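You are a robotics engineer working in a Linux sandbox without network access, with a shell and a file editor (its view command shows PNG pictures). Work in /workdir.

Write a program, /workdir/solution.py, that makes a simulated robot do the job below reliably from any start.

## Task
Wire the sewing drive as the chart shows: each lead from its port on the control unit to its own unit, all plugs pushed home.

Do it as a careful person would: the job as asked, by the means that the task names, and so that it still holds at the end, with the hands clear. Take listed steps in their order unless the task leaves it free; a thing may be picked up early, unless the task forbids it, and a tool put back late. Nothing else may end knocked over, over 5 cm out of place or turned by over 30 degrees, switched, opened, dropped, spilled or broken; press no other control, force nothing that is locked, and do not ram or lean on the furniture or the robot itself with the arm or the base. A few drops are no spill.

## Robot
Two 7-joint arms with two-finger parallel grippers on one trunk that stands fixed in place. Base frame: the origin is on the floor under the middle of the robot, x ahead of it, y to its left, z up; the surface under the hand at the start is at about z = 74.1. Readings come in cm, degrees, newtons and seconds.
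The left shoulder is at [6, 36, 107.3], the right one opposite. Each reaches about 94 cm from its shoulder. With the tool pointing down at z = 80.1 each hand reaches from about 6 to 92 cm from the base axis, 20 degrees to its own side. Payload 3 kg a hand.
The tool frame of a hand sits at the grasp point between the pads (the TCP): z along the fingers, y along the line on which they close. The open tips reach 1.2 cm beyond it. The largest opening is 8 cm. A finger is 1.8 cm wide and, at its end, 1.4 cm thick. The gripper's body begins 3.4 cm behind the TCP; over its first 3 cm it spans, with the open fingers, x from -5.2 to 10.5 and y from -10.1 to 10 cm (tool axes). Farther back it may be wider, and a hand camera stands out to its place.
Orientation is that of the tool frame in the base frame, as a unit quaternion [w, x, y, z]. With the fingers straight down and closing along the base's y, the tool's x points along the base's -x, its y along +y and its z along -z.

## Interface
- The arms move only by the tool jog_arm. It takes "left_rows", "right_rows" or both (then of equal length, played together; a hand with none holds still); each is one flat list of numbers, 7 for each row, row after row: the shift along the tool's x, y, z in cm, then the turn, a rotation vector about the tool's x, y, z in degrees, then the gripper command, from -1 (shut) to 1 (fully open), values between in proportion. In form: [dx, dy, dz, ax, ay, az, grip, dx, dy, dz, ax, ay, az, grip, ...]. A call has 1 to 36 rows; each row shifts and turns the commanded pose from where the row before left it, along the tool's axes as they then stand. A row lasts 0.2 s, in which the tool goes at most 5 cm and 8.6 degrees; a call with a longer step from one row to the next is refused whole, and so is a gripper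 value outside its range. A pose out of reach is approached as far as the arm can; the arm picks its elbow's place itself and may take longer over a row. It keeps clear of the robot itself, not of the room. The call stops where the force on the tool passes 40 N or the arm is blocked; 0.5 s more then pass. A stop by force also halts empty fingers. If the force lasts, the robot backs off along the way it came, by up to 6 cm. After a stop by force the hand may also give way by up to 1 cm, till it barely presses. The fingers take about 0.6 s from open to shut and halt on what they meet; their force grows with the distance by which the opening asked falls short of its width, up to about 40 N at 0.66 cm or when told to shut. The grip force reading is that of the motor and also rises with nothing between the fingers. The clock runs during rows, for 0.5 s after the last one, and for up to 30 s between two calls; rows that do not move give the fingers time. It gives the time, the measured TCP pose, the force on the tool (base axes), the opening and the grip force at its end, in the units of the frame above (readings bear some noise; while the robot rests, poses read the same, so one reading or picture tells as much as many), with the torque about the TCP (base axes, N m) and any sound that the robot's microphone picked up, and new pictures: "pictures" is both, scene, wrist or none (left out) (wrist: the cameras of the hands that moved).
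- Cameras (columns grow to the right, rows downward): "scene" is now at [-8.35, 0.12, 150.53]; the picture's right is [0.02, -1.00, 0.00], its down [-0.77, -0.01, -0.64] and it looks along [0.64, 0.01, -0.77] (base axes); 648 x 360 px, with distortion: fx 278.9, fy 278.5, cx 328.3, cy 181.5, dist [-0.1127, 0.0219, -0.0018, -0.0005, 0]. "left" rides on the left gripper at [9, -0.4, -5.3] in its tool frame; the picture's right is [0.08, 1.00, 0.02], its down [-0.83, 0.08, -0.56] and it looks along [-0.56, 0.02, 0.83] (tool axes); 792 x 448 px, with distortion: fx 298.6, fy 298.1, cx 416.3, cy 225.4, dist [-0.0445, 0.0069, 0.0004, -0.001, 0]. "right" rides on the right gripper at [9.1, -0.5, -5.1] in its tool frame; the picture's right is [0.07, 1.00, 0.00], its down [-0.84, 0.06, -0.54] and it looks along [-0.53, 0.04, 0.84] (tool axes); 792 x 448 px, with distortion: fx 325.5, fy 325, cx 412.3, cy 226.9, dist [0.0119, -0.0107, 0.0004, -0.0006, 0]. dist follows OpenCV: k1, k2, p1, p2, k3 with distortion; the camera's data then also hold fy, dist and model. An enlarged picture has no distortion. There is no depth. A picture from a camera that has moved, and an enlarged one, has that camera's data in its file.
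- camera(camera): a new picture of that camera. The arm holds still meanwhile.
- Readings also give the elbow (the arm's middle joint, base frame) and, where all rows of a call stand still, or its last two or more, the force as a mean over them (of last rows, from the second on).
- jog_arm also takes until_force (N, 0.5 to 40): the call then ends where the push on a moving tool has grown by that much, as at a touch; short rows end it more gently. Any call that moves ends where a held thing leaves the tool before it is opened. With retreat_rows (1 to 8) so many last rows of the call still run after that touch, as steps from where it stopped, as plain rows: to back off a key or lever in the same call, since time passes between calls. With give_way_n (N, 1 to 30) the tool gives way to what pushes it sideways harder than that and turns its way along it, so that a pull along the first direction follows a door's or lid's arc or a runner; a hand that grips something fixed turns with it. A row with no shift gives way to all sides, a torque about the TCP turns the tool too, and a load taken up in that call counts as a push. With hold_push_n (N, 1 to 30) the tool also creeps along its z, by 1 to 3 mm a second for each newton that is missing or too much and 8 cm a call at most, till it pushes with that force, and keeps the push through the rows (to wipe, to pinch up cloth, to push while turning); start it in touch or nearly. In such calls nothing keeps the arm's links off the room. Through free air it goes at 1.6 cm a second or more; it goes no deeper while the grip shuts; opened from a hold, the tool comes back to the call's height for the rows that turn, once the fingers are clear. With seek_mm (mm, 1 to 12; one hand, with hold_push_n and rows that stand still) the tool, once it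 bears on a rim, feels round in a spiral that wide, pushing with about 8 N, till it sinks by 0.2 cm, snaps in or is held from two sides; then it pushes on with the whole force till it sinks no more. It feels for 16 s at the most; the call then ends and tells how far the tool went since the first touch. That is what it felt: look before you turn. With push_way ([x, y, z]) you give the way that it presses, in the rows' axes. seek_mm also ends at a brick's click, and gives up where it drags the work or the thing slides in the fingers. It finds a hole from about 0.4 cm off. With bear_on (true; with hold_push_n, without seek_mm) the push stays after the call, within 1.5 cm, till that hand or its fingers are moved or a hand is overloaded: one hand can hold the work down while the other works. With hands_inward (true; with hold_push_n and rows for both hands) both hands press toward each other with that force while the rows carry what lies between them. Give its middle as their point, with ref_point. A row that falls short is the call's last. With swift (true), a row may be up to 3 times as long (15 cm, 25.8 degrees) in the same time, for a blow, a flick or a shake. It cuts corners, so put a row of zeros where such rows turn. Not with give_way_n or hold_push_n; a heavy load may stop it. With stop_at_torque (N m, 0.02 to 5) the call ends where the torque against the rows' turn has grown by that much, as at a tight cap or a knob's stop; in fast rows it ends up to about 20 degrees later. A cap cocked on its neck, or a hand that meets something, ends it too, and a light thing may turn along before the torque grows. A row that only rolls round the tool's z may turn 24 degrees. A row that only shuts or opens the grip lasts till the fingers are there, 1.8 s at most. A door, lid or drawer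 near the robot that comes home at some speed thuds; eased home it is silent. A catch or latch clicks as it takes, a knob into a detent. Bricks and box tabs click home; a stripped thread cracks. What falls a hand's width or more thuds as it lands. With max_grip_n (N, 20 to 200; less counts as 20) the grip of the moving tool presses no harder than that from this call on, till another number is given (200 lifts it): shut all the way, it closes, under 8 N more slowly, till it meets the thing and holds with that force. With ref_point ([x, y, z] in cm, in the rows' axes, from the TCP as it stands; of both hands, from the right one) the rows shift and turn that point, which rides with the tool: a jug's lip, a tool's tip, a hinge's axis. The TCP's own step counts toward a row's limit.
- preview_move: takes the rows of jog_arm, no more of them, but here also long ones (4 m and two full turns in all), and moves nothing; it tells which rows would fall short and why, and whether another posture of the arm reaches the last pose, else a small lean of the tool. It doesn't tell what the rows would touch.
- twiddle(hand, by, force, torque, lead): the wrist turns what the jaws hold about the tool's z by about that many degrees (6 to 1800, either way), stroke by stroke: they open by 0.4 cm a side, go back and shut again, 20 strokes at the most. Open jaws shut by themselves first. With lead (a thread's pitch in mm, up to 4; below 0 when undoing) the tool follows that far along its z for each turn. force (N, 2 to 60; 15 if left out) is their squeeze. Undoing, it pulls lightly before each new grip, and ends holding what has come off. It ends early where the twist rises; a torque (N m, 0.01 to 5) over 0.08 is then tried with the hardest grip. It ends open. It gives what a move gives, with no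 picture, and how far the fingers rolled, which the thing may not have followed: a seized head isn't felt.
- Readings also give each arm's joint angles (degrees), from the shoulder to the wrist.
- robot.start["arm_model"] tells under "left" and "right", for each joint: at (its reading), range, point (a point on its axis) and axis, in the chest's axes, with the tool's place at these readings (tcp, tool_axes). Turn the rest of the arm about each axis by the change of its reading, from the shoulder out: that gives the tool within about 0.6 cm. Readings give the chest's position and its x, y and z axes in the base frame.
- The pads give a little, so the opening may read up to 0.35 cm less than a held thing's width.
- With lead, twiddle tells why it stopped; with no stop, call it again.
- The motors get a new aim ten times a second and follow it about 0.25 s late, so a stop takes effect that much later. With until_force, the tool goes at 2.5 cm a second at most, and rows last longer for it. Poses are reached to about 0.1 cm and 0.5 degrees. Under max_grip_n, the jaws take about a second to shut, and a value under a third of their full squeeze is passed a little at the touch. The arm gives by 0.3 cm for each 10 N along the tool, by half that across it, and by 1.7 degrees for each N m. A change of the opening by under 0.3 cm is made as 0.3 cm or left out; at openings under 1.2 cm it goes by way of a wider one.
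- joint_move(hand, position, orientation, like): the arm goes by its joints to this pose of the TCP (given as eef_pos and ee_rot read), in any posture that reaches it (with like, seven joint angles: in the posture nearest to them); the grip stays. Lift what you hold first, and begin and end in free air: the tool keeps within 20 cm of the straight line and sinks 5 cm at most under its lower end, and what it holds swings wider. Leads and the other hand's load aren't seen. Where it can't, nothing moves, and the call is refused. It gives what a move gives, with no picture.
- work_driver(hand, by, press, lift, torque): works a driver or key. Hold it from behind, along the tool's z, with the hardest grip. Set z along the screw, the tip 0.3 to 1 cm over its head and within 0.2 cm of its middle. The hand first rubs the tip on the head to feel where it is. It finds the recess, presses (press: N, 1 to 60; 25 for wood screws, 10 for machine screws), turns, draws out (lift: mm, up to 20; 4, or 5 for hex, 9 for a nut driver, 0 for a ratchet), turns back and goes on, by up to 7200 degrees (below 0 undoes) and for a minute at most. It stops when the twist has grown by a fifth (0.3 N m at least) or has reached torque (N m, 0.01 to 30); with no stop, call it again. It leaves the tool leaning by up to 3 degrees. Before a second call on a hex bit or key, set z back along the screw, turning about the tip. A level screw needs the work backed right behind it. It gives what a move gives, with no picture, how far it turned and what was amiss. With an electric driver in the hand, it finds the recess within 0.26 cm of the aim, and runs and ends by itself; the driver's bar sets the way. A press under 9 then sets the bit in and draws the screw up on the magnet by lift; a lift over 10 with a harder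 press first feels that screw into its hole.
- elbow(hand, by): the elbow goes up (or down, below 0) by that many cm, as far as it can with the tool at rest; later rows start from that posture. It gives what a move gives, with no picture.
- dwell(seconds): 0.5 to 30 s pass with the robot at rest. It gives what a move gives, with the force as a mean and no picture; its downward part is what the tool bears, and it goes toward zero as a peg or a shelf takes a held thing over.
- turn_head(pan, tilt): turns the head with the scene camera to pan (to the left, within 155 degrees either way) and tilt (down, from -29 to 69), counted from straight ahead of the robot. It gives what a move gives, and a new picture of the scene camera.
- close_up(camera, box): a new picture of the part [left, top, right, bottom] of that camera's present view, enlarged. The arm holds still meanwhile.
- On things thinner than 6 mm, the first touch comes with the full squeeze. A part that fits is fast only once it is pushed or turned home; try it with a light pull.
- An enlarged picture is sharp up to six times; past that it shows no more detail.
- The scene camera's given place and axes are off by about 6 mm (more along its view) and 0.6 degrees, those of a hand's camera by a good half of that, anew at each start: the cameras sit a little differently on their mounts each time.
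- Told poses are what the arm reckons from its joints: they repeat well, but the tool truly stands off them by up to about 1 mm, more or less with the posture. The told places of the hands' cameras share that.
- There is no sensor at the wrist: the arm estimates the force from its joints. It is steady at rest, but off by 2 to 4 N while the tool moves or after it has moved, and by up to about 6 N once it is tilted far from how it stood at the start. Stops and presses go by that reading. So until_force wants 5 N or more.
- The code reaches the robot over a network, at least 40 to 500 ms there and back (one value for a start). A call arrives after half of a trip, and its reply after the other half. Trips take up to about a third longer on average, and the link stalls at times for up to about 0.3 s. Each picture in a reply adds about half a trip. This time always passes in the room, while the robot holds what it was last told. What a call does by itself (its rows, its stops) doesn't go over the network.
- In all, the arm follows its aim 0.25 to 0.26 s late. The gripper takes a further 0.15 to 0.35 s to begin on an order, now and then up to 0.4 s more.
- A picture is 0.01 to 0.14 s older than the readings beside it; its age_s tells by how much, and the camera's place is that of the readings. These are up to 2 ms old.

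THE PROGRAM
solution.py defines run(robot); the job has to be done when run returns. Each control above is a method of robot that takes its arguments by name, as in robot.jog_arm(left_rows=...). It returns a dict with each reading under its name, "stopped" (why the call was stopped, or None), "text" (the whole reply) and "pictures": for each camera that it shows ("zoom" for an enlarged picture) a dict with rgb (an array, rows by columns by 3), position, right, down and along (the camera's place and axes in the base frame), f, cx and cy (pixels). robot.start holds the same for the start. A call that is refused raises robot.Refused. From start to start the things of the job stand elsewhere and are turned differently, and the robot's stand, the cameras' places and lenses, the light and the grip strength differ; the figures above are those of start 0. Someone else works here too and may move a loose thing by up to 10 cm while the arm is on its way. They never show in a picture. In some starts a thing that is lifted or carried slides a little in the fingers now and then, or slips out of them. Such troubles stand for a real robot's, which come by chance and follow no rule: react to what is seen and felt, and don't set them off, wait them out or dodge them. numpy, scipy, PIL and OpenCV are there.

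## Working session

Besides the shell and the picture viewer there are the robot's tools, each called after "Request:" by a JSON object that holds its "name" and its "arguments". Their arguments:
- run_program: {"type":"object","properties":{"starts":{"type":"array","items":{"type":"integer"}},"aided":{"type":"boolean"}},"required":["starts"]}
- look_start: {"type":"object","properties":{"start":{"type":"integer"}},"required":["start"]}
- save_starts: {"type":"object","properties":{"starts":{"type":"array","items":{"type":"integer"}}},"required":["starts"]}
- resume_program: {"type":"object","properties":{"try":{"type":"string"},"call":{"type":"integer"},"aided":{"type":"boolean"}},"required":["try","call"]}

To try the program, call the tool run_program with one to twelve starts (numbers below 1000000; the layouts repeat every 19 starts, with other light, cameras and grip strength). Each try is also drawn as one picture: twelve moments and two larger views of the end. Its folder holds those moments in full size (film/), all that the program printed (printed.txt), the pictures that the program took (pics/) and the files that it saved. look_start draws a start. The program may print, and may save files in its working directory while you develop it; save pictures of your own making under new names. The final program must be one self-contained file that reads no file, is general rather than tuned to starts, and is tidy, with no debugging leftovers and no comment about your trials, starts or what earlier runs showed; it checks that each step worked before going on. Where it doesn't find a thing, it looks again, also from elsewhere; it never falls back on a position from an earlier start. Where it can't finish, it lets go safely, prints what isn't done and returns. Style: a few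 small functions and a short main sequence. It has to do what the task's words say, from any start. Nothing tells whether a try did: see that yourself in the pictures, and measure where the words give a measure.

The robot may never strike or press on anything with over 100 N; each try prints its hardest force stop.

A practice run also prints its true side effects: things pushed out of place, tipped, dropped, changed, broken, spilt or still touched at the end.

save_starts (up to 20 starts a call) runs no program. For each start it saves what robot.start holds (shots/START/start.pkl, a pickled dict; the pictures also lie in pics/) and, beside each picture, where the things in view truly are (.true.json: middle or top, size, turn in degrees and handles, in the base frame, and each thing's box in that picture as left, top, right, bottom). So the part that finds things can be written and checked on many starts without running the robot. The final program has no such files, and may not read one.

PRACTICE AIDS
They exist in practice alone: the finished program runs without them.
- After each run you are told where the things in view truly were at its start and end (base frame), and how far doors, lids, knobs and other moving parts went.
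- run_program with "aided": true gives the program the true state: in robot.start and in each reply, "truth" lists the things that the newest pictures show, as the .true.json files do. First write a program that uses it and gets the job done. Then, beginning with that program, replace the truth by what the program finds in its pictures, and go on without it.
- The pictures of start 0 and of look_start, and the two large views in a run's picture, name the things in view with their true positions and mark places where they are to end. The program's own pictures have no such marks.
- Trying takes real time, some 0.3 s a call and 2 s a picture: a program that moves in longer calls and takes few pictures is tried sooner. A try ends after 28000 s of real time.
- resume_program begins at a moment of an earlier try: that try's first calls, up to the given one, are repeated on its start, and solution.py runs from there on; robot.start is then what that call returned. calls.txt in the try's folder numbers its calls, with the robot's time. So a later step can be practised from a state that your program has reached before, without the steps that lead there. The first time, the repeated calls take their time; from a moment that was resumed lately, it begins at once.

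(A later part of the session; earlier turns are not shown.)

```bash
cd /workdir && cat src/g_pick.py src/h_hang.py
```

```text
# Picking a lead up.

# From where the hands look over the table: x, and two distances from the middle.
LOOKOUTS = (-15, 28, 18), (-13, 32, 15), (-4, 26, 16), (-14, 44, 33)
PLAY = 1.2


def gripper_points(opening):
    """Points on those parts of a hand that can meet something below it, in the tool frame."""
    fingers = [(x, side * (opening / 2 + y), z) for x in (-0.8, 0, 0.8) for side in (-1, 1)
               for y, z in ((0, 1.2), (0.7, 1.2), (1.4, 1.2), (1.6, -0.6), (2.5, -2.4))]
    across = np.linspace(-10, 10, 15)
    return np.vstack([fingers, grid([-1.4, 1.4], across, [-3.4]), grid([-2.2, 2.2], across, [-4.3]),
                      grid([-5.2, -3.5], [-1.5, 1.5], [-4.5]), grid([9.3], [-1.5, 1.5], [-4.8]),
                      grid([7.3, 11.2], [-1.5, 1.5], [-6.5]), grid([-4.4, 4.4], [-4, 0, 4], [-10])])


def clearance(points, boxes):
    """For each set of points, the least distance to any of the boxes; below 0 inside one."""
    return np.min([(np.abs(apply(inverse(pose), points)) - np.divide(size, 2)).max(-1).min(-1) for pose, size in boxes], 0)


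def plan_grip(hand, drive, lead, plug, others):
    """The best way to grip a lying plug from above, by its body or else by its sleeve: cost, tool pose and opening."""
    leans = grid([0], [0], [-0.15, 0, 0.15, 0.3], [-12, -8, -4, 0, 4, 8, 12], [-30, -15, 0, 15, 30], [-24, -12, 0, 12, 24])
    grips, size = [], lead.size
    for along, width, handicap in ((0, size[1], 0), (-0.7, size[1], 0.1), (0.6, size[1], 0.15), (1.1 * size[2], 0.55, 0.5)):
        spot, opening = apply(plug, [(0, 0, along)])[0], width + PLAY
        handicap += RANDOM.random() * min(lead.misses(plug) / 2, 1.5)
        for flip in (0, 180):
            level = at(*spot) @ turn(z=heading(plug[:, 2]) + flip)
            wrist = hand.wrist(turn(z=-heading(spot[:2] - hand.shoulder)) @ level @ DOWN)
            caught = (np.abs(apply(inverse(level), drive.cords)) < (1.1, opening / 2 + 0.5, 3)).all(1).sum()
            poses = level @ nudges(leans) @ at(z=0.85) @ DOWN
            points = apply(poses, gripper_points(opening))
            bite = 1.23 - apply(inverse(poses) @ level, [(0, width / 2, 0), (0, -width / 2, 0)])[..., 2].max(1)
            shortfalls = [0.6 - clearance(points, drive.obstacles()), 0.3 - clearance(points, [(plug, size), *others]),
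                          0.3 - (points[..., 2].min(1) - plug[2, 3] + size[0] / 2), 0.35 - bite]
            costs = handicap + [6, 30, 20, 20] @ np.clip(shortfalls, 0, None) ** 2 + np.abs(leans[:, 3:]) @ [0.008, 0.004, 0.008]
            grips.append((costs.min() + (wrist / 135) ** 6 + min(caught / 30, 0.8), poses[costs.argmin()], opening))
    return min(grips, key=lambda grip: grip[0])


def survey(rig, drive, leads, misses):
    """Looks over the table with both hands and notes where these leads lie. After a miss it looks from elsewhere."""
    views = {hand: [] for hand in rig.hands}
    ahead, *asides = LOOKOUTS[misses % len(LOOKOUTS)]
    for aside in asides:
        rig.move({hand: drive.over(ahead, aside * hand.side, 26) for hand in rig.hands})
        for hand in rig.hands:
            views[hand].append(hand.look(drive.frame @ at(-5, aside * hand.side), (50, 80, 0)))
    every_view = sum(views.values(), [])
    flat = [np.nan_to_num(view.colours(drive.table)) for view in every_view]
    bare = [np.float32(cv2.medianBlur(np.uint8(rgb.clip(0, 255)), 61)) for rgb in flat]
    for lead in leads:
        lead.keep_best([plug for hand in rig.hands for plug in lead.lying_plugs(views[hand], drive, [0], 0.12)])
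        lead.traces, lead.port_covered = [*map(lead.trace, flat, bare)], drive.shows_cord_on_port(every_view, lead.slot)
        note('survey', lead.colour, [(p[:3, 3].round(1).tolist(), round(float(s), 2)) for p, s in lead.lying], lead.port_covered)


def choose_plug(hands, drive, lead, leads):
    """The hand, the lying plug, the tool pose and the opening for the easiest grip on a lead."""
    clearest, choices = max([0.55] + [score for _, score in lead.lying]), []
    for plug, score in lead.lying:
        hand = min(hands, key=lambda hand: norm(plug[:2, 3] - hand.shoulder))
        others = [(pose @ at(z=-0.4), other.size + (0, 0, 1.6)) for other in leads for pose, _ in other.lying if pose is not plug]
        cost, grip, opening = plan_grip(hand, drive, lead, plug, others)
        note('choice', plug[:3, 3].round(2), round(float(score), 2), 'cost', round(cost, 2), round(opening, 1), (inverse(plug) @ grip)[2, 3].round(1), versus(plug, lead))
        if cost < 8:
            choices.append((cost + lead.misses(plug) + 8 * max(0.85 * clearest - score, 0), hand, plug, grip, opening))
    if not choices:
        raise Setback(f'no {lead.colour} plug is seen within reach of the fingers')
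    return min(choices, key=lambda choice: choice[0])[1:]


def look_closer(hand, drive, lead, leads, plug, grip):
    """Measures the plugs near this one again from close by."""
    above, views = at(*plug[:3, 3]) @ turn(z=heading(-grip[:, 0])), []
    hand.move(above @ at(z=24) @ DOWN)
    for x, y, z in ((-4, 3, 16), (0, -2, 11)):
        while clearance(apply(above @ at(x, y, z) @ DOWN, gripper_points(hand.opening)), drive.obstacles()) < 2:
            z += 1
        hand.move(above @ at(x, y, z) @ DOWN)
        views.append(hand.look(plug, (2, 13, 13)))
    for other in leads:
        other.lying = [other.find_lying(views, pose, drive) if apart(pose, plug) < 5 else (pose, 0) for pose, _ in other.lying]
    lead.keep_best(lead.lying + lead.lying_plugs(views, drive, [0, 90], 0.05))


def aim_at_plug(rig, drive, lead, leads):
    """Chooses a plug from afar and then from close by. Its place counts as missed till the lead is lifted."""
    covered = np.zeros(drive.table.shape[:2]) + sum(sum(other.traces) for other in leads if other is not lead)
    drive.cords, plug = drive.table[covered > 1], lead.lying[0][0] if lead.lying else drive.frame
    try:
        hand, plug, grip, _ = choose_plug(rig.hands, drive, lead, leads)
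        rig.other(hand).move(drive.rest(rig.other(hand)))
        look_closer(hand, drive, lead, leads, plug, grip)
        _, plug, grip, hand.opening = choose_plug([hand], drive, lead, leads)
        return hand, plug, grip
    finally:
        lead.missed.append(plug)


def pick_up(rig, drive, lead, leads):
    """Takes a lead from the table by one end."""
    hand, plug, grip = aim_at_plug(rig, drive, lead, leads)
    width = hand.opening - PLAY
    hand.move(at(z=7) @ grip @ at(z=-2.5), grip @ at(z=-2.5), step=2)
    short = hand.feel(grip, 10)
    note('down', round(short, 2), hand.opening, grip[:3, 2].round(2)); debug_look(hand, plug)
    if short > 0.6:
        hand.set_opening(hand.opening + 2)
        raise Setback('the fingers met something on their way down')
    hand.set_opening(0)
    hand.plug = inverse(hand.pose) @ plug
    note('picked', hand.reading('grip_width'))
    if not hand.holds or not -0.7 < hand.reading('grip_width') - width < 0.12:
        hand.set_opening(width + PLAY)
        raise Setback(f'the grip on the {lead.colour} plug failed')
    hand.move(at(z=24) @ hand.pose, step=1, until_force=15)
    lead.missed.clear()


# Getting a plug upright: one hand lets the lead hang, and the other takes the lower plug as it will plug it in.

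GRIP = at(-0.2, 0, 0.6) @ turn(y=-28) @ DOWN
HANGING_HEIGHT = 9


def hang(holder, drive, spot, twist):
    """Lets the lead hang still over a spot: two touches on the table stop its swing."""
    cord = (DOWN @ holder.plug)[:3, 2:]
    fall = cord[:, 1] + [*(6.5 * cord[:2, 0] / norm(cord[:2, 0])), 5.5 * cord[2, 0] - 39.3]
    yaw = twist - 180 * holder.side * holder.cord_ahead
    yaw -= 180 * holder.side * round((holder.side * yaw + 100) / 280)

    def with_plug_at(height):
        return spot @ at(z=height) @ turn(z=yaw) @ at(*-fall) @ DOWN
    top = with_plug_at(15)
    holder.travel(at(*(drive.frame @ at(-10, drive.local(holder.pose)[1]) - top)[:2, 3]) @ top, top, step=2.5)
    holder.move(with_plug_at(-1), step=2.5)
    holder.move(with_plug_at(4.5), with_plug_at(0.5), with_plug_at(HANGING_HEIGHT), step=0.35)
    if not holder.holds:
        raise Setback('the lead slipped out')


def find_hanging_plug(taker, lead, expected, stance):
    """The pose of a plug that hangs near the expected one."""
    views, span = [], np.arange(-5, 5.1, 0.9)
    for aside, go in ((6, taker.glide), (-6, taker.move)):
        go(expected @ at(-7, aside * taker.side, 14) @ stance)
        views.append(taker.look(expected, (8, 10, 12)))
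    seeds = expected @ nudges(grid(span, span, span, [0], [0], [0, 90]))
    plug, score = lead.find(views, seeds, (0.5, 0.5, 0.5, 14, 14, 25), (0.4, 0.08))
    note('far', round(score, 2), (inverse(expected) @ plug)[:3, 3].round(1), angles(inverse(expected) @ plug).round(), versus(plug, lead))
    if score > 0.2:
        taker.move(at(*(plug - expected)[:3, 3]) @ expected @ at(-5, 0, 6) @ stance)
        views.append(taker.look(plug, (5, 5, 9)))
        fits = [lead.find(views, plug @ turn(z=spin), (0.3, 0.3, 0.3, 10, 10, 15), (0.3, 0.08)) for spin in (0, 45, 90, 135)]
        plug, score = max(fits, key=lambda fit: fit[1])
        note('near', np.round([f[1] for f in fits], 2), angles(inverse(expected) @ plug).round(), versus(plug, lead)); joints(*taker.rig.hands)
    if score < 0.25:
        raise Setback(f'the hanging {lead.colour} plug is not to be seen')
    return plug


def hangs_still(taker, lead, plug):
    """Whether pictures taken one after the other show the plug at the same place."""
    shapes = [likeness(taker.look(plug, (3, 3, 4)).rgb, lead.colour) > 0.5 for _ in range(3)]
    changed = cv2.erode(np.uint8(np.any(shapes, 0) & ~np.all(shapes, 0)), np.ones((15, 15)))
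    note('swing', changed.sum(), np.all(shapes, 0).sum(), versus(plug, lead))
    return changed.sum() < 1500


def measure_held_plug(hand, lead, sure=0.37):
    """Notes how the plug sits between the fingers. Where the picture leaves doubt, it sits as it did."""
    before, span = hand.pose @ hand.plug, np.arange(-1.2, 1.3, 0.3)
    view = hand.look(before, (3, 3, 7))

    def likely(poses):
        return 1 - 0.2 * np.tanh(norm((poses - before)[:, :3, 3], axis=1))

    def sharpness(poses, gap):
        inside, outside, share = view.across(lead.shape, poses, gap)
        return likely(poses) * np.nansum(share * np.tanh(norm(inside - outside, axis=-1) / 40), 1)
    rough, _ = search(lambda poses, gap: likely(poses) * lead.match([view], poses, gap),
                      before @ nudges(grid(span, [0], span, [0], [0], [0])), (0.3, 0.1, 0.2, 3, 0, 0), (0.2, 0.05))
    plug, score = max((search(sharpness, seed, (0.15, 0.05, 0.1, 1.5, 0, 0), (0.06, 0.02), 16) for seed in (before, rough)),
                      key=lambda fit: fit[1])
    if score > sure or apart(plug, before) < 0.25:
        hand.plug = inverse(hand.pose) @ plug
    note('held', round(score, 2), hand.reading('grip_width'), (GRIP @ hand.plug)[:3, 3].round(2), angles(GRIP @ hand.plug).round(), versus(hand.pose @ hand.plug, lead))
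    hand.ready = score > 0.15 and norm((GRIP @ hand.plug)[:3, 3]) < 1.1


def hanging_spot(drive, taker):
    """A bare spot of the table at the right distance from the taker's shoulder, facing away from it."""
    places = apply(drive.frame, grid([-12, -10.5, -9], -taker.side * np.arange(16, 53), [0]))[:, :2]
    room = norm(places[:, None] - drive.cords[::7, :2], axis=-1).min(1, initial=4)
    place = places[np.argmin(np.abs(norm(places - taker.shoulder, axis=1) - 79) - room + RANDOM.random(len(places)))]
    return at(*place, drive.frame[2, 3]) @ turn(z=heading(place - taker.shoulder) - 8 * taker.side)


def present_plug(drive, lead, holder, taker):
    """Hangs the lead so that its lower plug is still and faces the taker. Gives the plug and the way to come at it."""
    twist = 0
    for last_try in (False, False, True):
        spot = hanging_spot(drive, taker)
        hang(holder, drive, spot, twist)
        plug = find_hanging_plug(taker, lead, spot @ at(z=HANGING_HEIGHT), turn(x=19 * taker.side) @ turn(y=-7) @ GRIP)
        spin = 0 if lead.is_round else (angles(inverse(spot) @ plug)[0] + 90) % 180 - 90
        if hangs_still(taker, lead, plug) or last_try:
            if abs(spin) < 30:
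                return plug, at(*(plug - spot)[:3, 3]) @ spot @ turn(z=np.clip(spin, -12, 12))
            twist -= spin
        taker.move(at(z=10) @ taker.pose)
        taker.glide(drive.rest(taker))
    raise Setback('the hanging plug faces the wrong way')


def take_hanging_plug(rig, drive, lead, holder):
    """The free hand takes the lower plug. It leans sideways, so that the cord passes beside it."""
    taker = rig.other(holder)
    taker.opening = 8
    taker.move(at(z=26 - drive.local(taker.pose)[2]) @ taker.pose)
    taker.glide(drive.rest(taker))
    plug, facing = present_plug(drive, lead, holder, taker)
    x, y, z = (inverse(facing) @ plug)[:3, 2]
    tilt = -taker.side * heading([z, y])
    roll = min(19 + 0.6 * max(tilt, 0), tilt + 32)
    grip = facing @ turn(x=roll * taker.side) @ turn(y=np.clip(heading([z, x]), -20, -3)) @ GRIP
    taker.glide(at(*-4 * facing[:3, 0]) @ grip)
    taker.move(grip, step=1)
    debug_look(taker, plug); note('before', versus(plug, lead)); joints(taker)
    taker.set_opening(0)
    if not -0.3 < taker.reading('grip_width') - lead.size[1] < 0.15:
        taker.set_opening(8)
        raise Setback(f'the fingers missed the hanging {lead.colour} plug')
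    x, _, z = (GRIP @ inverse(grip) @ plug)[:3, 2]
    taker.plug, y = inverse(GRIP) @ turn(y=heading([z, x]) + 1.5), drive.local(plug)[1]
    rig.move({holder: drive.facing(holder, -11, y + 2 * holder.side, 42), taker: drive.facing(taker, -13, y + 15 * taker.side, 15, 25)})
    taker.glide(taker.pose)
    rig.move({holder: drive.facing(holder, -13, drive.middle + 13 * holder.side, 20, 10),
              taker: drive.facing(taker, -13, drive.middle + 13 * taker.side, 13, 15)}, step=3)
    debug_scene(rig); joints(*rig.hands)
    measure_held_plug(taker, lead)


def set_down(rig, drive, lead, hand):
    """Lays the plug in this hand on the table: near the other end if that is fast, else with the lead drawn out."""
    other, (_, y, z) = rig.other(hand), drive.local(hand.pose)
    if other.holds:
        y = drive.middle + 13 * hand.side
        rig.move({hand: drive.facing(hand, -14, y, 16), other: drive.facing(other, -13, y + 26 * other.side, 14, 20)})
    else:
        other.travel(drive.over(-12, drive.middle + 48 * other.side, 26))
        if z > 30:
            hand.travel(drive.facing(hand, -10, drive.middle - 6 * hand.side, 46))
        y = 0.6 * y if lead.plugged else drive.middle + 25 * hand.side
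        hand.travel(drive.facing(hand, -12, y, 16), step=2)
    hand.move(drive.facing(hand, -14, y, 7), step=2)
    hand.feel(drive.facing(hand, -14, y, 2.6), 8)
    debug_scene(rig); joints(*rig.hands)
    hand.set_opening(5)
    hand.move(at(z=12) @ hand.pose, step=2)
```

```bash
cd /workdir && cat src/i_plug.py src/j_main.py src/dev.py
```

```text
# Plugging in.

def approach(rig, drive, lead, hand, guess):
    """Brings a hand over a socket, with the other one close by if it holds the other end, and finds the socket."""
    other, (x, y, _) = rig.other(hand), drive.local(guess)
    waiting = drive.facing(other, -7, y + 25 * other.side, 17, 20)
    if not other.holds:
        other.travel(at(z=24 - drive.local(other.pose)[2]) @ other.pose, drive.over(-12, y + 42 * other.side, 26))
        waiting = other.pose
    rig.move({hand: drive.over(x / 2 - 7, y, 18, lean=14 - x), other: waiting})
    measure_held_plug(hand, lead)
    for aside in (0, 2, -2):
        views = []
        for shift in ((-2, aside, 12), (-1, aside, 6)):
            hand.glide(guess @ at(*shift) @ GRIP)
            views.append(hand.look(guess, (4.5, 4.5, 1)))
        joints(hand, other); debug_scene(rig)
        with contextlib.suppress(Setback):
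            return find_socket(views, mouth(lead.is_round, drive.scale), guess, (0.8, 0.8, 0.5), 0.5, 0 if lead.is_round else 2)
    raise Setback(f'the socket for the {lead.colour} plug is not to be seen')


def push_home(hand, lead, seat, pitch):
    """Sets the plug's nose on the socket, feels it in and presses. Tells whether it went in, and whether it snapped home."""
    for gap in (1.0, 0.4):
        hand.move(at(z=lead.nose + gap) @ seat @ turn(y=pitch) @ inverse(hand.plug), step=1)
    debug_look(hand, seat); note('aim', versus(hand.pose @ hand.plug, lead))
    hand.rig.jog({hand: [[0.0] * 6 + [-1]] * 3}, hold_push_n=30, seek_mm=5, push_way=(-hand.pose[2, :3]).tolist())
    height = (inverse(seat) @ hand.pose @ hand.plug)[2, 3]
    note('push', pitch, (inverse(seat) @ hand.pose @ hand.plug)[:3, 3].round(2), hand.reading('wrist_force'), hand.rig.readings.get('heard'), hand.rig.readings['stopped'])
    return height < 0.55, height < 0.55 and 'snap' in str(hand.rig.readings.get('heard'))


def plug_in(rig, drive, lead):
    """Plugs the lead into its unit or, once that is done, into its port."""
    holding, end = [hand for hand in rig.hands if hand.holds], 'port' if 'unit' in lead.plugged else 'unit'
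    guess = drive.socket(lead.slot, end)
    hand = holding[0 if lead.slot < 2 or lead.slot == 2 and guess[1, 3] > 0 else -1]
    if lead.is_round:
        guess = guess @ turn(z=-hand.side * np.clip(3 * (norm(guess[:2, 3] - hand.shoulder) - 82), 0, 25))
    socket, entered = approach(rig, drive, lead, hand, guess), True
    for pitch in (0, 4, -4, 7, -7):
        measure_held_plug(hand, lead, 0.3 if pitch else 0.4)
        if not (hand.holds and hand.ready):
            raise Setback(f'the {lead.colour} plug has slid in the fingers')
        entered, home = push_home(hand, lead, socket @ lead.seat, pitch if entered else 2 * pitch)
        if home:
            lead.plugged[end] = socket @ lead.seat
            hand.set_opening(lead.size[1] + 0.7)
            hand.move(socket @ at(-3, 0, 1.5) @ inverse(socket) @ hand.pose, socket @ at(-6, 0, 9) @ GRIP, step=1.5)
            debug_look(hand, socket @ lead.seat); note('seated', lead.colour, end, versus(socket @ lead.seat, lead))
            hand.glide(socket @ at(-11, 0, 15) @ turn(y=-10) @ DOWN)
            return
        hand.move(at(z=2.2) @ hand.pose, step=0.5)
    hand.ready = False
    raise Setback(f'the {lead.colour} plug does not go in')


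def nearer_hand(rig, drive, pose):
    """The hand on this pose's side, after both have gone to rest."""
    rig.move({hand: drive.rest(hand) for hand in rig.hands})
    return rig.hands[int(pose[1, 3] < 0)]


def clear_port(rig, drive, lead):
    """Pushes what lies over a lead's port back off the control unit, with shut fingertips."""
    port = drive.socket(lead.slot, 'port')
    hand = nearer_hand(rig, drive, port)
    tips, hand.opening = turn(z=-90 * hand.side) @ at(z=1.2) @ DOWN, 0.05
    hand.glide(port @ at(-9, 0, 14) @ tips)
    hand.move(port @ at(-4, 0, 2) @ tips, step=2)
    height = hand.feel(port @ at(-4, 0, -0.3) @ tips, 6, step=0.15) - 0.3
    note('sweep', height); debug_look(hand, port)
    hand.move(at(z=0.15) @ hand.pose)
    note('swept', hand.feel(at(*4.8 * port[:3, 0]) @ hand.pose, 10)); debug_look(hand, port)
    hand.move(at(z=5) @ hand.pose, port @ at(-9, 0, 14) @ tips, step=2)
    debug_look(hand, port)
    hand.opening, lead.port_covered = 8, False
    hand.glide(drive.rest(hand))


def unplug(rig, drive, lead):
    """Takes the plugged end out again, to let the lead hang from it."""
    (end, seat), = lead.plugged.items()
    hand = nearer_hand(rig, drive, seat)
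    hand.opening = lead.size[1] + (0.8 if end == 'port' else 1.5)
    hand.move(seat @ at(-11, 0, 14) @ turn(y=-10) @ DOWN, seat @ at(-4, 0, 2) @ GRIP)
    hand.move(seat @ GRIP, step=0.5, until_force=12)
    hand.set_opening(0)
    hand.plug = inverse(GRIP)
    hand.move(at(z=3) @ hand.pose, step=0.3)
    lead.plugged.clear()
    if not hand.holds:
        raise Setback(f'the {lead.colour} plug has left its socket')
    hand.move(at(z=12) @ hand.pose, step=1, until_force=15)
    measure_held_plug(hand, lead)


def is_home(rig, drive, lead, seat):
    """Whether a plug is seen to stand in its seat, from one of several places."""
    hand = nearer_hand(rig, drive, seat)
    for x, aside, z in ((-12, 0, 24), (-13, 6, 14), (-13, -6, 14)):
        hand.move(drive.over(x, drive.local(seat)[1] + aside, z))
        plug, score = lead.find([hand.look(seat, (5, 5, 8))], seat, (0, 0.3, 0.4, 0, 0, 0), (0.2, 0.05), 10)
        note('home', lead.colour, round(float(score), 2), (inverse(seat) @ plug)[:3, 3].round(2), versus(seat, lead))
        if score > 0.15 and apart(plug, seat) < 0.9:
            return True
    return False


# The job.

def back_off(rig, drive):
    """After a setback: empty hands open and draw back, and both rise clear of the table."""
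    for hand in rig.hands:
        if not hand.holds:
            hand.set_opening(max(hand.opening, 2.5))
            rig.head_for({hand: hand.pose @ at(z=-4)}, step=1.5)
        rig.head_for({hand: at(z=max(18 - drive.local(hand.pose)[2], 0)) @ hand.pose}, step=2)


def let_go(rig, drive, lead):
    """Lays down what is still held, if need be right where the hand is."""
    for hand in rig.hands:
        if hand.holds and not attempt(set_down, rig, drive, lead, hand) and hand.holds:
            attempt(hand.feel, at(z=2.6 - drive.local(hand.pose)[2]) @ hand.pose, 8)
            attempt(hand.set_opening, 4)
            attempt(back_off, rig, drive)


def clear_hands(rig, drive):
    for hand in rig.hands:
        hand.opening = 8
    attempt(rig.head_for, {hand: drive.rest(hand) for hand in rig.hands})
    for hand in rig.hands:
        attempt(hand.glide, drive.rest(hand))


def next_step(rig, drive, lead):
    """Does what comes next for a lead, going by which ends are held and which are plugged in."""
    holding = [hand for hand in rig.hands if hand.holds]
    unready = [hand for hand in holding if not hand.ready]
    if not holding:
        unplug(rig, drive, lead)
    elif len(holding) + len(lead.plugged) < 2:
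        take_hanging_plug(rig, drive, lead, holding[0])
    elif unready:
        set_down(rig, drive, lead, min(unready, key=lambda hand: hand.since))
    else:
        plug_in(rig, drive, lead)


def uppermost(leads):
    """The first of the leads or, if it is covered, the one on top of it."""
    lead = leads[0]
    for _ in leads:
        lead = next((other for other in leads if other is not lead and lead.lies_under(other)), lead)
    return lead


def work_on(rig, drive, lead, loose):
    """Takes a lead step by step till both ends are home, or till it has to be begun anew."""
    if lead.port_covered:
        attempt(clear_port, rig, drive, lead)
    if not lead.plugged:
        pick_up(rig, drive, lead, loose)
    setbacks = 0
    for _ in range(16):
        if len(lead.plugged) == 2 or setbacks == 3 or not (lead.plugged or any(hand.holds for hand in rig.hands)):
            return
        setbacks = 0 if attempt(next_step, rig, drive, lead) else setbacks + 1
        if setbacks:
            back_off(rig, drive)


def wire_one(rig, drive, leads):
    """Works on the next of these leads. One that has failed three times waits for the others."""
    lead, loose = min(leads, key=lambda lead: lead.tries // 3), [lead for lead in leads if not lead.plugged]
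    if not lead.plugged:
        survey(rig, drive, loose, len(lead.missed))
        lead = uppermost([other for other in loose if other.tries // 3 == lead.tries // 3])
    lead.tries += 1
    note('LEAD', lead.colour)
    if not attempt(work_on, rig, drive, lead, loose):
        attempt(back_off, rig, drive)
    let_go(rig, drive, lead)


def check_wiring(rig, drive, leads):
    """Forgets any plug that is not seen to be home any more."""
    for lead in leads:
        lead.plugged = {end: seat for end, seat in lead.plugged.items() if is_home(rig, drive, lead, seat)}


def look_round(rig):
    """Calibrates the hand cameras, measures the drive and reads the chart, if need be from several places."""
    for x, y, z in ((44, 48, 102), (38, 56, 98), (48, 62, 108)):
        with contextlib.suppress(Setback):
            rig.move({hand: at(x, y * hand.side, z) @ DOWN for hand in rig.hands})
            for hand in rig.hands:
                hand.calibrate()
            rough = find_drive(View(rig.call('camera', camera='scene')['pictures']['scene']))
            drive = Drive(rig.hands[int(rough[1, 3] < 0)], rough)
            rig.move({hand: at(x, (y + 10) * hand.side, z) @ DOWN for hand in rig.hands})
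            colours = read_chart(rig, drive)
            note(colours, drive.scale, drive.frame[:3, 3])
            drive.leads = [Lead(colours[slot], slot, drive.scale) for slot in (2, 1, 3, 0, 4)]
            return drive
    return None


def unfinished(leads):
    return [lead for lead in leads if len(lead.plugged) < 2]


def run(robot):
    rig = Rig(robot)
    drive = look_round(rig)
    if not drive:
        return print('Not done: the drive or its chart was not found, so no lead is plugged in.')
    leads = drive.leads
    for _ in range(20):
        if not unfinished(leads):
            return
        attempt(wire_one, rig, drive, unfinished(leads))
        clear_hands(rig, drive)
        debug_scene(rig)
        if not unfinished(leads):
            attempt(check_wiring, rig, drive, leads)
            clear_hands(rig, drive)
    for lead in unfinished(leads):
        print(f'Not done: the {lead.colour} lead is not plugged in at both ends.')


import pickle, time
LOG = []
TAG = ['']
_close_up = Rig.close_up
_look = Hand.look
class _Spy:
    def __init__(s, robot): s._r = robot; s.truth = robot.start.get('truth')
    def __getattr__(s, k):
        a = getattr(s._r, k)
        if k != 'close_up': return a
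        def f(**kw):
            r = a(**kw); s.truth = r.get('truth'); return r
        return f
_init = Rig.__init__
def _rig_init(self, robot): _init(self, _Spy(robot))
Rig.__init__ = _rig_init
def _cu(self, camera, pixels):
    import sys
    pic = _close_up(self, camera, pixels)
    names, f = [], sys._getframe(1)
    colour = None
    while f:
        names.append(f.f_code.co_name)
        if colour is None and 'lead' in f.f_locals: colour = getattr(f.f_locals['lead'], 'colour', None)
        f = f.f_back
    names = [n for n in names if not n.startswith(('_', '<', 'look'))]
    LOG.append(dict(pic=dict(pic), cam=camera, tag=TAG[0] or names[0], colour=colour, shift=0.0, gain=1.0, time=self.readings['time'],
                    poses={h.name: h.pose for h in self.hands}, width={h.name: h.reading('grip_width') for h in self.hands},
                    truth=[t for t in self.robot.truth or [] if 'plug' in t['name']]))
    return pic
Rig.close_up = _cu
def _lk(self, place, size):
    v = _look(self, place, size)
    LOG[-1].update(shift=self.pose[:3, :3] @ self.camera_error, gain=self.gain, place=place)
    v.index = len(LOG) - 1
    return v
Hand.look = _lk
def save_log(): pickle.dump(LOG, open('log.pkl', 'wb'))

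RIG = []
NOTES = []
def note(*a):
    NOTES.append(f"{RIG[0].readings['time'] if RIG else 0:6.1f} " + ' '.join(str(x) for x in a))
_init2 = Rig.__init__
def _rig_init2(self, robot): _init2(self, robot); RIG.append(self)
Rig.__init__ = _rig_init2
def save_log():
    for e in LOG:
        if 'rgb' in e['pic']: e['pic']['png'] = cv2.imencode('.jpg', e['pic'].pop('rgb'), [cv2.IMWRITE_JPEG_QUALITY, 97, cv2.IMWRITE_JPEG_SAMPLING_FACTOR, cv2.IMWRITE_JPEG_SAMPLING_FACTOR_444])[1]
    pickle.dump(LOG, open('log.pkl', 'wb')); open('notes.txt', 'w').write('\n'.join(NOTES) + '\n')
def joints(*hs): note('   joints', *[np.round(h.reading('joint angles')).astype(int).tolist() for h in hs])
np.set_printoptions(suppress=True, linewidth=200)
LIMIT, MOST = 2200, 12
class TimeUp(Exception): pass
def debug_setback(setback):
    rig = RIG[0]
    note('SETBACK', setback, where(), [l for l in rig.readings['text'].split('\n') if not l.startswith(('left_', 'right_', 'time', 'chest', 'head'))] if 'get there' in str(setback) else ''); joints(*rig.hands); debug_scene(rig)
    if rig.readings['time'] > LIMIT or sum('SETBACK' in n for n in NOTES) > MOST: raise TimeUp
def debug_look(hand, place): hand.look(place, (7, 7, 8)); LOG[-1]['tag'] = 'd_' + __import__('sys')._getframe(1).f_code.co_name
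def debug_scene(rig): rig.close_up('scene', np.array([[170, 20], [490, 240]])); LOG[-1]['tag'] = 's_' + __import__('sys')._getframe(1).f_code.co_name
def where():
    import traceback, sys
    return [f'{f.name}:{f.lineno}' for f in traceback.extract_tb(sys.exc_info()[2])][2:-1]
def versus(P, lead):
    T = [t for t in RIG[0].robot.truth or [] if t['name'] == lead.colour + ' plug']
    if not T: return f'#{len(LOG) - 1}'
    t = min(T, key=lambda t: norm(t['centre'] - P[:3, 3]))
    return f"#{len(LOG) - 1} true {(inverse(P) @ [*t['centre'], 1])[:3].round(2)} tilt {np.degrees(np.arccos(min(P[2, 2], 1))):.0f}/{t['tilt']} yaw {(t['yaw'] - heading(P[:, 1]) + 90) % 180 - 90:.0f}"
_run = run
def run(robot):
    t0 = time.time()
    try: _run(robot)
    except TimeUp: print('time up')
    except Exception as e:
        import traceback; note(traceback.format_exc()); print('CRASH', repr(e))
    finally: note('real', round(time.time() - t0), 'cpu', round(time.process_time())); save_log()
_call = Rig.call
def _cl(self, control, **k):
    r = _call(self, control, **k)
    if control in ('jog_arm', 'joint_move'):
        if r['stopped'] and not ('seek_mm' in k and 'sank' in r['stopped']):
            import traceback
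            note('STOP', control, r['stopped'][:150], [f'{f.name}:{f.lineno}' for f in traceback.extract_stack()][-6:-1])
        if control == 'joint_move' and np.abs(np.subtract(r[k['hand'] + '_joint angles'], k['like'])).max() > 45:
            note('UNLIKE', np.round(self.readings[k['hand'] + '_joint angles']), np.round(k['like']), np.round(r[k['hand'] + '_joint angles']))
    return r
Rig.call = _cl
```

```bash
cd /workdir && cat src/c_bench.py src/d_socket.py src/e_lead.py src/f_chart.py
```

```text
# The drive. Its frame lies on the table under the control unit's middle port, x away from the robot.

# Blocks as x, y, depth, width, height: control unit, needle sensor, motor, foot lifter, pedal unit, key panel, lamp.
BLOCKS = [(-0.8, 0, 7, 20, 4.9), (9.3, 0, 4.8, 9, 5.9), (17, 0, 10, 11, 9.5), (8.3, 28.5, 7.6, 4.6, 4.5),
          (8.3, 17.5, 7.6, 6.4, 4), (8.3, -18.5, 8, 8.8, 3), (8.3, -30, 8, 4.8, 3.5)]
# What stands out from them: the lifter's cylinder, the pedal's lever, the lamp's neck, the motor's handwheel.
FITTINGS = [(12, 28.5, 6, 3.2, 7.6), (14, 17.5, 9, 2.2, 5), (12, -30, 4, 3, 19), (17, -7, 7, 3, 9)]
UNIT_SOCKETS = (6.4, 28.5, 4.5), (6.4, 17.5, 3.95), (9.6, 0, 5.95), (6.4, -18.5, 3.0), (6.4, -30, 3.5)
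PITCH = 3.8
TABLE_HEIGHT = 74.1


def find_drive(view):
    """The drive's rough frame: where its grey blocks fit best on the warm-coloured table."""
    ahead, aside = np.arange(-45, 55, 0.5), np.arange(-70, 70, 0.5)
    table = grid(ahead, aside, [0]).reshape(len(ahead), len(aside), 3)
    pattern = np.ones((84, 168), np.float32)
    for x, y, depth, width, height in BLOCKS:
        corners = grid([x - depth / 2, x + depth / 2], [y - width / 2, y + width / 2], [0, height])
        as_seen = corners[:, :2] + (corners[:, :2] + [70, 0]) * corners[:, 2:] / 72
        cv2.fillConvexPoly(pattern, cv2.convexHull(np.int32(np.rint(2 * as_seen[:, ::-1] + [84, 28]))), 0)
    fits = []
    for yaw in range(-24, 25, 2):
        frame = at(62, 0, TABLE_HEIGHT) @ turn(z=yaw)
        red, _, blue = np.moveaxis(view.colours(apply(frame, table)), -1, 0)
        warmth = np.nan_to_num((red - blue) / (red + blue + 20)).clip(0.03, 0.15)
        _, score, _, (column, row) = cv2.minMaxLoc(cv2.matchTemplate(warmth, pattern, cv2.TM_CCOEFF_NORMED))
        fits.append((score, frame @ at(*table[row + 28, column + 84])))
    score, frame = max(fits, key=lambda fit: fit[0])
    if score < 0.4:
        raise Setback('the drive is not in view')
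    return frame


def mouth(is_round, scale, aside=0.0):
    """The outline of a socket's mouth."""
    return prism(scale * ((ring(0.31, 16) if is_round else oblong(0.9, 1.25)) + (0, aside)), -0.001, 0, 0.12)


def hollows(view, place):
    """The view with only that left dark which a lighter rim the size of a socket encloses."""
    extent = np.ptp(view.pixels(apply(place, [(0.5, 0, 0), (-0.5, 0, 0), (0, 0.9, 0), (0, -0.9, 0)])), axis=0)
    view = copy.copy(view)
    view.rgb = view.rgb / cv2.morphologyEx(view.rgb, cv2.MORPH_CLOSE, np.ones(np.int32(extent[::-1].clip(3, 400)) | 1))
    return view


def find_socket(views, shape, guess, reach, sure, twist=0):
    """The pose of a socket within reach of a guess."""
    views = [hollows(view, guess) for view in views]
    seeds = guess @ nudges(grid(*(np.linspace(-r, r, min(int(8 * r) | 1, 19)) for r in reach), [0], [0], [0]))
    socket, score = search(lambda poses, gap: darker_inside(views, shape, poses, gap),
                           seeds, (0.15, 0.15, 0.15, 0, 0, twist), (0.15, 0.025))
    note(f'socket {score:.2f}', (inverse(guess) @ socket)[:3, 3].round(2), round(heading((inverse(guess) @ socket)[:, 0]), 1))
    if score < sure:
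        raise Setback('a socket is not to be seen')
    return socket


class Drive:
    """Where the drive stands and how large its parts are, measured on the control unit's row of ports."""

    def __init__(self, hand, rough):
        views = []
        for aside in (7, -5):
            hand.move(rough @ at(-2, aside * hand.side, 20) @ DOWN)
            views.append(hand.look(rough @ at(z=5), (9, 23, 2)))
        middle_three = np.vstack([mouth(False, 1.03, aside)[::3] for aside in (-PITCH, 0, PITCH)])
        middle = find_socket(views, middle_three, rough @ at(z=5), (4, 3.5, 2), 0.15, 3)
        left, right = (find_socket(views, mouth(True, 1.03), middle @ at(y=aside), (0.6, 1.2, 0.6), 0.15)[:3, 3]
                       for aside in (7.8, -7.8))
        self.scale = norm(left - right) / (4 * PITCH)
        self.frame = at(*(left + right) / 2) @ turn(z=heading(left - right) - 90) @ at(z=-4.95 * self.scale)
        self.middle = -(self.frame @ at(-12))[1, 3] / self.frame[1, 1]
        self.table = apply(self.frame, grid(range(-240, 100), range(-520, 520), [3]) / 10).reshape(340, 1040, 3)
        self.cords, self.leads = np.zeros((0, 3)), []

    def socket(self, slot, end):
        x, y, height = UNIT_SOCKETS[slot] if end == 'unit' else (0, (2 - slot) * PITCH * self.scale, 4.95)
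        return self.frame @ at(x, y, height * self.scale)

    def local(self, pose):
        return (inverse(self.frame) @ pose)[:3, 3]

    def over(self, x, y, z, yaw=0, lean=0):
        """A tool pose over the table."""
        return self.frame @ at(x, y, z) @ turn(z=yaw) @ turn(y=-lean) @ DOWN

    def facing(self, hand, x, y, z, lean=0):
        """A pose in which a hand's cord points toward the other hand, and the tool leans away from it."""
        if hand.cord_ahead:
            return self.over(x, y, z, -70 * hand.side, lean)
        return self.over(x, y, z, 55 * hand.side - heading(self.frame[:, 0]), -lean)

    def rest(self, hand):
        return self.over(-12, self.middle + 36 * hand.side, 26)

    def obstacles(self):
        """Its parts and the plugs that stand in them, as boxes: pose and size."""
        parts = [(self.frame @ at(x, y), self.scale * np.array([depth, width, 2 * height]))
                 for x, y, depth, width, height in BLOCKS + FITTINGS]
        return parts + [(seat, (2, 2, 8)) for lead in self.leads for seat in lead.plugged.values()]

    def shows_cord_on_port(self, views, slot):
        """Whether all the views of a port show the cord of a wired lead over it."""
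        span = np.linspace(-1.2, 1.2, 13)
        patches = [view.colours(apply(self.socket(slot, 'port'), grid(span, span, [0.4]))[None]) for view in views]
        return any(min((likeness(patch, lead.colour).sum() for patch in patches if np.isfinite(patch).all()), default=0) > 12
                   for lead in self.leads if lead.plugged and COLOURS[lead.colour])


# The leads. A plug's frame lies in the middle of its body, z toward the cord and y along its width.

# For each colour: its hue, how far that may stray, and the saturation from which on it counts.
COLOURS = {'red': (2, 15, 0.35), 'yellow': (46, 15, 0.4), 'green': (125, 35, 0.13), 'blue': (222, 20, 0.25), 'white': None}
# How its red, green and blue differ from the table's.
CONTRASTS = {'red': (1, -1.3, 0.3), 'yellow': (0.6, 1, -1), 'green': (-1.3, 1.3, 0), 'blue': (-0.6, -0.4, 1), 'white': (0.2, 0.9, 0.1)}


def likeness(rgb, colour):
    """From 0 to 1, how well a table of colours matches a lead's colour."""
    hue, saturation, value = cv2.split(cv2.cvtColor(np.nan_to_num(rgb), cv2.COLOR_RGB2HSV))
    if COLOURS[colour] is None:
        return (2 - saturation / 0.15).clip(0, 1) * (value / 60 - 0.8).clip(0, 1)
    own_hue, stray, palest = COLOURS[colour]
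    return (1.7 - np.abs((hue - own_hue + 180) % 360 - 180) / stray).clip(0, 1) * (5 * (saturation - palest)).clip(0, 1)


def difference(rgb, other):
    return np.tanh(2.5 * norm(np.log((rgb + 15.0) / (other + 15.0)), axis=-1))


def gaps_in(trace):
    """Where a traced cord is broken, and goes straight on after the break."""
    bridged = np.zeros_like(trace)
    for way, reach in itertools.product(ring(1, 40)[:20], (5, 8, 12)):
        both_sides = np.zeros((41, 41), np.uint8)
        both_sides[tuple(np.int32(20.5 + np.outer(way, np.outer([-1, 1], [reach, reach + 3, reach + 6]))))] = 1
        bridged |= cv2.erode(trace, both_sides, borderValue=0)
    return bridged > trace


class Lead:
    """A lead, its place in the chart, and the look of its plugs."""

    def __init__(self, colour, slot, scale):
        self.colour, self.slot, self.is_round = colour, slot, slot in (0, 4)
        self.size = scale * np.array((1.3, 1.3, 2.7) if self.is_round else (1.35, 1.75, 2.7))
        rounded = np.repeat(oblong(1.05, 1.45), 2, 0) + ring(0.16, 8)
        body, nose, length = (ring(0.672, 16), ring(0.25, 8), 0.82) if self.is_round else (rounded, oblong(0.85, 1.15), 1.25)
        sleeve = np.vstack([prism(ring(0.39, 8), 1.34, 2.34, 0.4, taper=0.65), prism(ring(0.17, 4), 2.34, 3.5)])
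        metal = prism(nose, -1.34 - length, -1.34, 0.4)
        painted = np.vstack([prism(body, -1.34, 1.34, 0.4), sleeve[sleeve[:, 1, 2] > 0]])
        self.shape = np.vstack([painted, metal[metal[:, 0, 2] < -1.35]]) * np.float32(scale)
        self.painted = np.arange(len(self.shape)) < len(painted)
        self.core = scale * grid([0], [-0.3, 0.3], [-0.9, -0.3, 0.3, 0.9])
        self.nose, self.seat = scale * length, at(z=1.35 * scale)
        self.lying, self.missed, self.traces, self.plugged = [], [], [], {}
        self.tries, self.port_covered = 0, False

    def misses(self, plug):
        """How often it could not be picked up at this place."""
        return sum(apart(plug, missed) < 1 for missed in self.missed)

    def match(self, views, poses, gap):
        """How well the pictures show a plug at each of these poses."""
        total = 1
        for view in views:
            inside, outside, share = view.across(self.shape, poses, gap)
            paint = likeness(inside, self.colour) * (1 - 0.5 * likeness(outside, self.colour))
            filled = likeness(view.colours(apply(poses, self.core)), self.colour).mean(1)
            total = total * (filled * np.nansum(share * difference(inside, outside) * np.where(self.painted, paint, 0.7), 1)).clip(0.02)
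        return total ** (1 / len(views))

    def find(self, views, seeds, spread, gaps=(0.3, 0.05), rounds=20, doubt=lambda poses: 0):
        """The pose of a plug near the seeds, and how well it shows. Doubtful poses have to show better."""
        return search(lambda poses, gap: self.match(views, poses, gap) * (1 - 0.2 * np.tanh(doubt(poses))),
                      seeds, spread, gaps, rounds)

    def find_lying(self, views, seeds, drive, *fineness):
        """The same for a plug that most likely lies on the table."""
        def hovering(poses):
            return np.abs(poses[:, 2, 3] - drive.frame[2, 3] - norm(poses[:, 2, :2] * self.size[:2], axis=1) / 2)
        return self.find(views, seeds, (0.25, 0.3, 0.4, 8, 8, 12), *fineness, doubt=lambda poses: 1.5 * hovering(poses))

    def trace(self, rgb, table):
        """Which pixels of a picture show this lead, given the bare table's colours."""
        unblurred = (table + (1.7 if COLOURS[self.colour] else 1.15) * (rgb - table)).clip(0)
        stands_out = np.log((rgb + 10) / (table + 10)) @ CONTRASTS[self.colour] > 0.25
        on_table = cv2.cvtColor(table, cv2.COLOR_RGB2HSV)[..., 1] > 0.15
        trace = cv2.medianBlur(np.uint8(on_table & stands_out & (likeness(unblurred, self.colour) > 0.5)), 3)
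        _, pieces, extents, _ = cv2.connectedComponentsWithStats(trace)
        return trace * (extents[:, 2:4].max(1) > 30)[pieces]

    def lies_under(self, other):
        hidden, hiding = (sum((gaps_in(below) * above).sum() for below, above in zip(lower.traces, upper.traces))
                          for lower, upper in ((self, other), (other, self)))
        return hidden > hiding + 4

    def blobs(self, views, drive):
        """The places on the table that look most like a plug-sized patch of the lead's colour."""
        places = apply(drive.frame, grid(np.linspace(-26, 16, 120), np.linspace(-63, 63, 360), [0.8])).reshape(120, 360, 3)
        strength = 1
        for view in views:
            rgb = np.nan_to_num(view.colours(places))
            around = cv2.medianBlur(np.uint8(rgb.clip(0, 255)), 19)
            on_table = cv2.blur(cv2.cvtColor(rgb, cv2.COLOR_RGB2HSV)[..., 1], (13, 13)) > 0.15
            strength = strength * on_table * likeness(rgb, self.colour) * difference(rgb, around)
        strength = cv2.GaussianBlur(cv2.erode(strength, np.ones((3, 3))), (0, 0), 1)
        peaks = (strength == cv2.dilate(strength, np.ones((5, 5)))) & (strength > 0.005)
        peaks[peaks] = clearance(places[peaks][:, None], drive.obstacles()) > -0.3
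        return places[peaks][np.argsort(-strength[peaks])[:16]]

    def lying_plugs(self, views, drive, rolls, finest):
        """What may be plugs on the table, each as its pose and how well it shows."""
        ways = nudges(grid([-0.6, 0, 0.6], [-0.6, 0, 0.6], [0], [0], [0], range(0, 360, 20))) @ turn(y=90)
        seeds = np.reshape([at(*blob) @ ways for blob in self.blobs(views, drive)], (-1, 4, 4))
        scores, plugs = self.match(views, seeds, 0.3) if len(seeds) else np.zeros(1), []
        for _ in range(4):
            if scores.max() > 0.15:
                seed = seeds[scores.argmax()]
                plugs += [self.find_lying(views, seed @ turn(x=flip) @ turn(z=roll), drive, (0.3, finest), 10 + 2 * len(rolls))
                          for flip in (0, 180) for roll in rolls[:1 if self.is_round else 2]]
                scores[norm(seeds[:, :3, 3] - seed[:3, 3], axis=1) < 1.1] = 0
        return plugs

    def keep_best(self, plugs):
        """Takes the two best of these finds that do not overlap for its plugs."""
        self.lying = []
        for pose, score in sorted(plugs, key=lambda plug: 0.1 * self.misses(plug[0]) - plug[1]):
            gaps = [norm((inverse(other) @ pose)[:3, 3] / (1.1, 1.1, 3.2)) for other, _ in self.lying]
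            if score > 0.27 and len(gaps) < 2 and min(gaps, default=1) >= 1:
                self.lying.append((pose, score))


def upright_bars(rgb, colour):
    """The three places where a picture looks most like a narrow upright bar of a colour: column, row and strength."""
    narrow = 255 * rgb / cv2.morphologyEx(rgb, cv2.MORPH_CLOSE, np.ones((1, 15)))
    upright = cv2.GaussianBlur(cv2.blur(likeness(narrow, colour), (5, 45)), (0, 0), 1.5)
    rows, columns = np.nonzero((upright == cv2.dilate(upright, np.ones((31, 15)))) & (upright > 0.15))
    return sorted(zip(columns, rows, upright[rows, columns]), key=lambda bar: -bar[2])[:3]


def read_chart(rig, drive):
    """The leads' colours from the left port to the right one, as the chart's five evenly spaced bars show them."""
    board = apply(drive.frame @ at(30, 26, 13) @ turn(y=-75), grid(range(56, -56, -1), range(150, -150, -1), [0]) / 4)
    view = View(rig.close_up('scene', View(rig.robot.start['pictures']['scene']).pixels(board)))
    rgb, coloured = np.nan_to_num(view.colours(board.reshape(112, 300, 3)), nan=1), [*filter(COLOURS.get, COLOURS)]

    def on_chart(bar):
        paper, band = (cv2.getRectSubPix(rgb, (9, 9), (bar[0], bar[1] + down)) for down in (0, 40))
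        return np.median(paper) / np.median(band)
    for bars in map(np.array, itertools.product(*(upright_bars(rgb, colour) for colour in coloured))):
        order = np.argsort(bars[:, 0])
        steps = np.diff(bars[order], axis=0)
        pitch = np.median(steps, axis=0)
        gaps = np.rint(steps[:, :1] / max(pitch[0], 1))
        if 22 < pitch[0] < 42 and gaps.min() > 0 and gaps.sum() < 5 and (np.abs(steps - gaps * pitch)[:, :2] < (4, 12)).all():
            last = on_chart(bars[order[3]] + pitch) > on_chart(bars[order[0]] - pitch)
            colours = [coloured[i] for i in order]
            colours.insert(1 + gaps.argmax() if gaps.max() > 1 else 4 * last, 'white')
            return colours
    raise Setback('the chart cannot be read')
```

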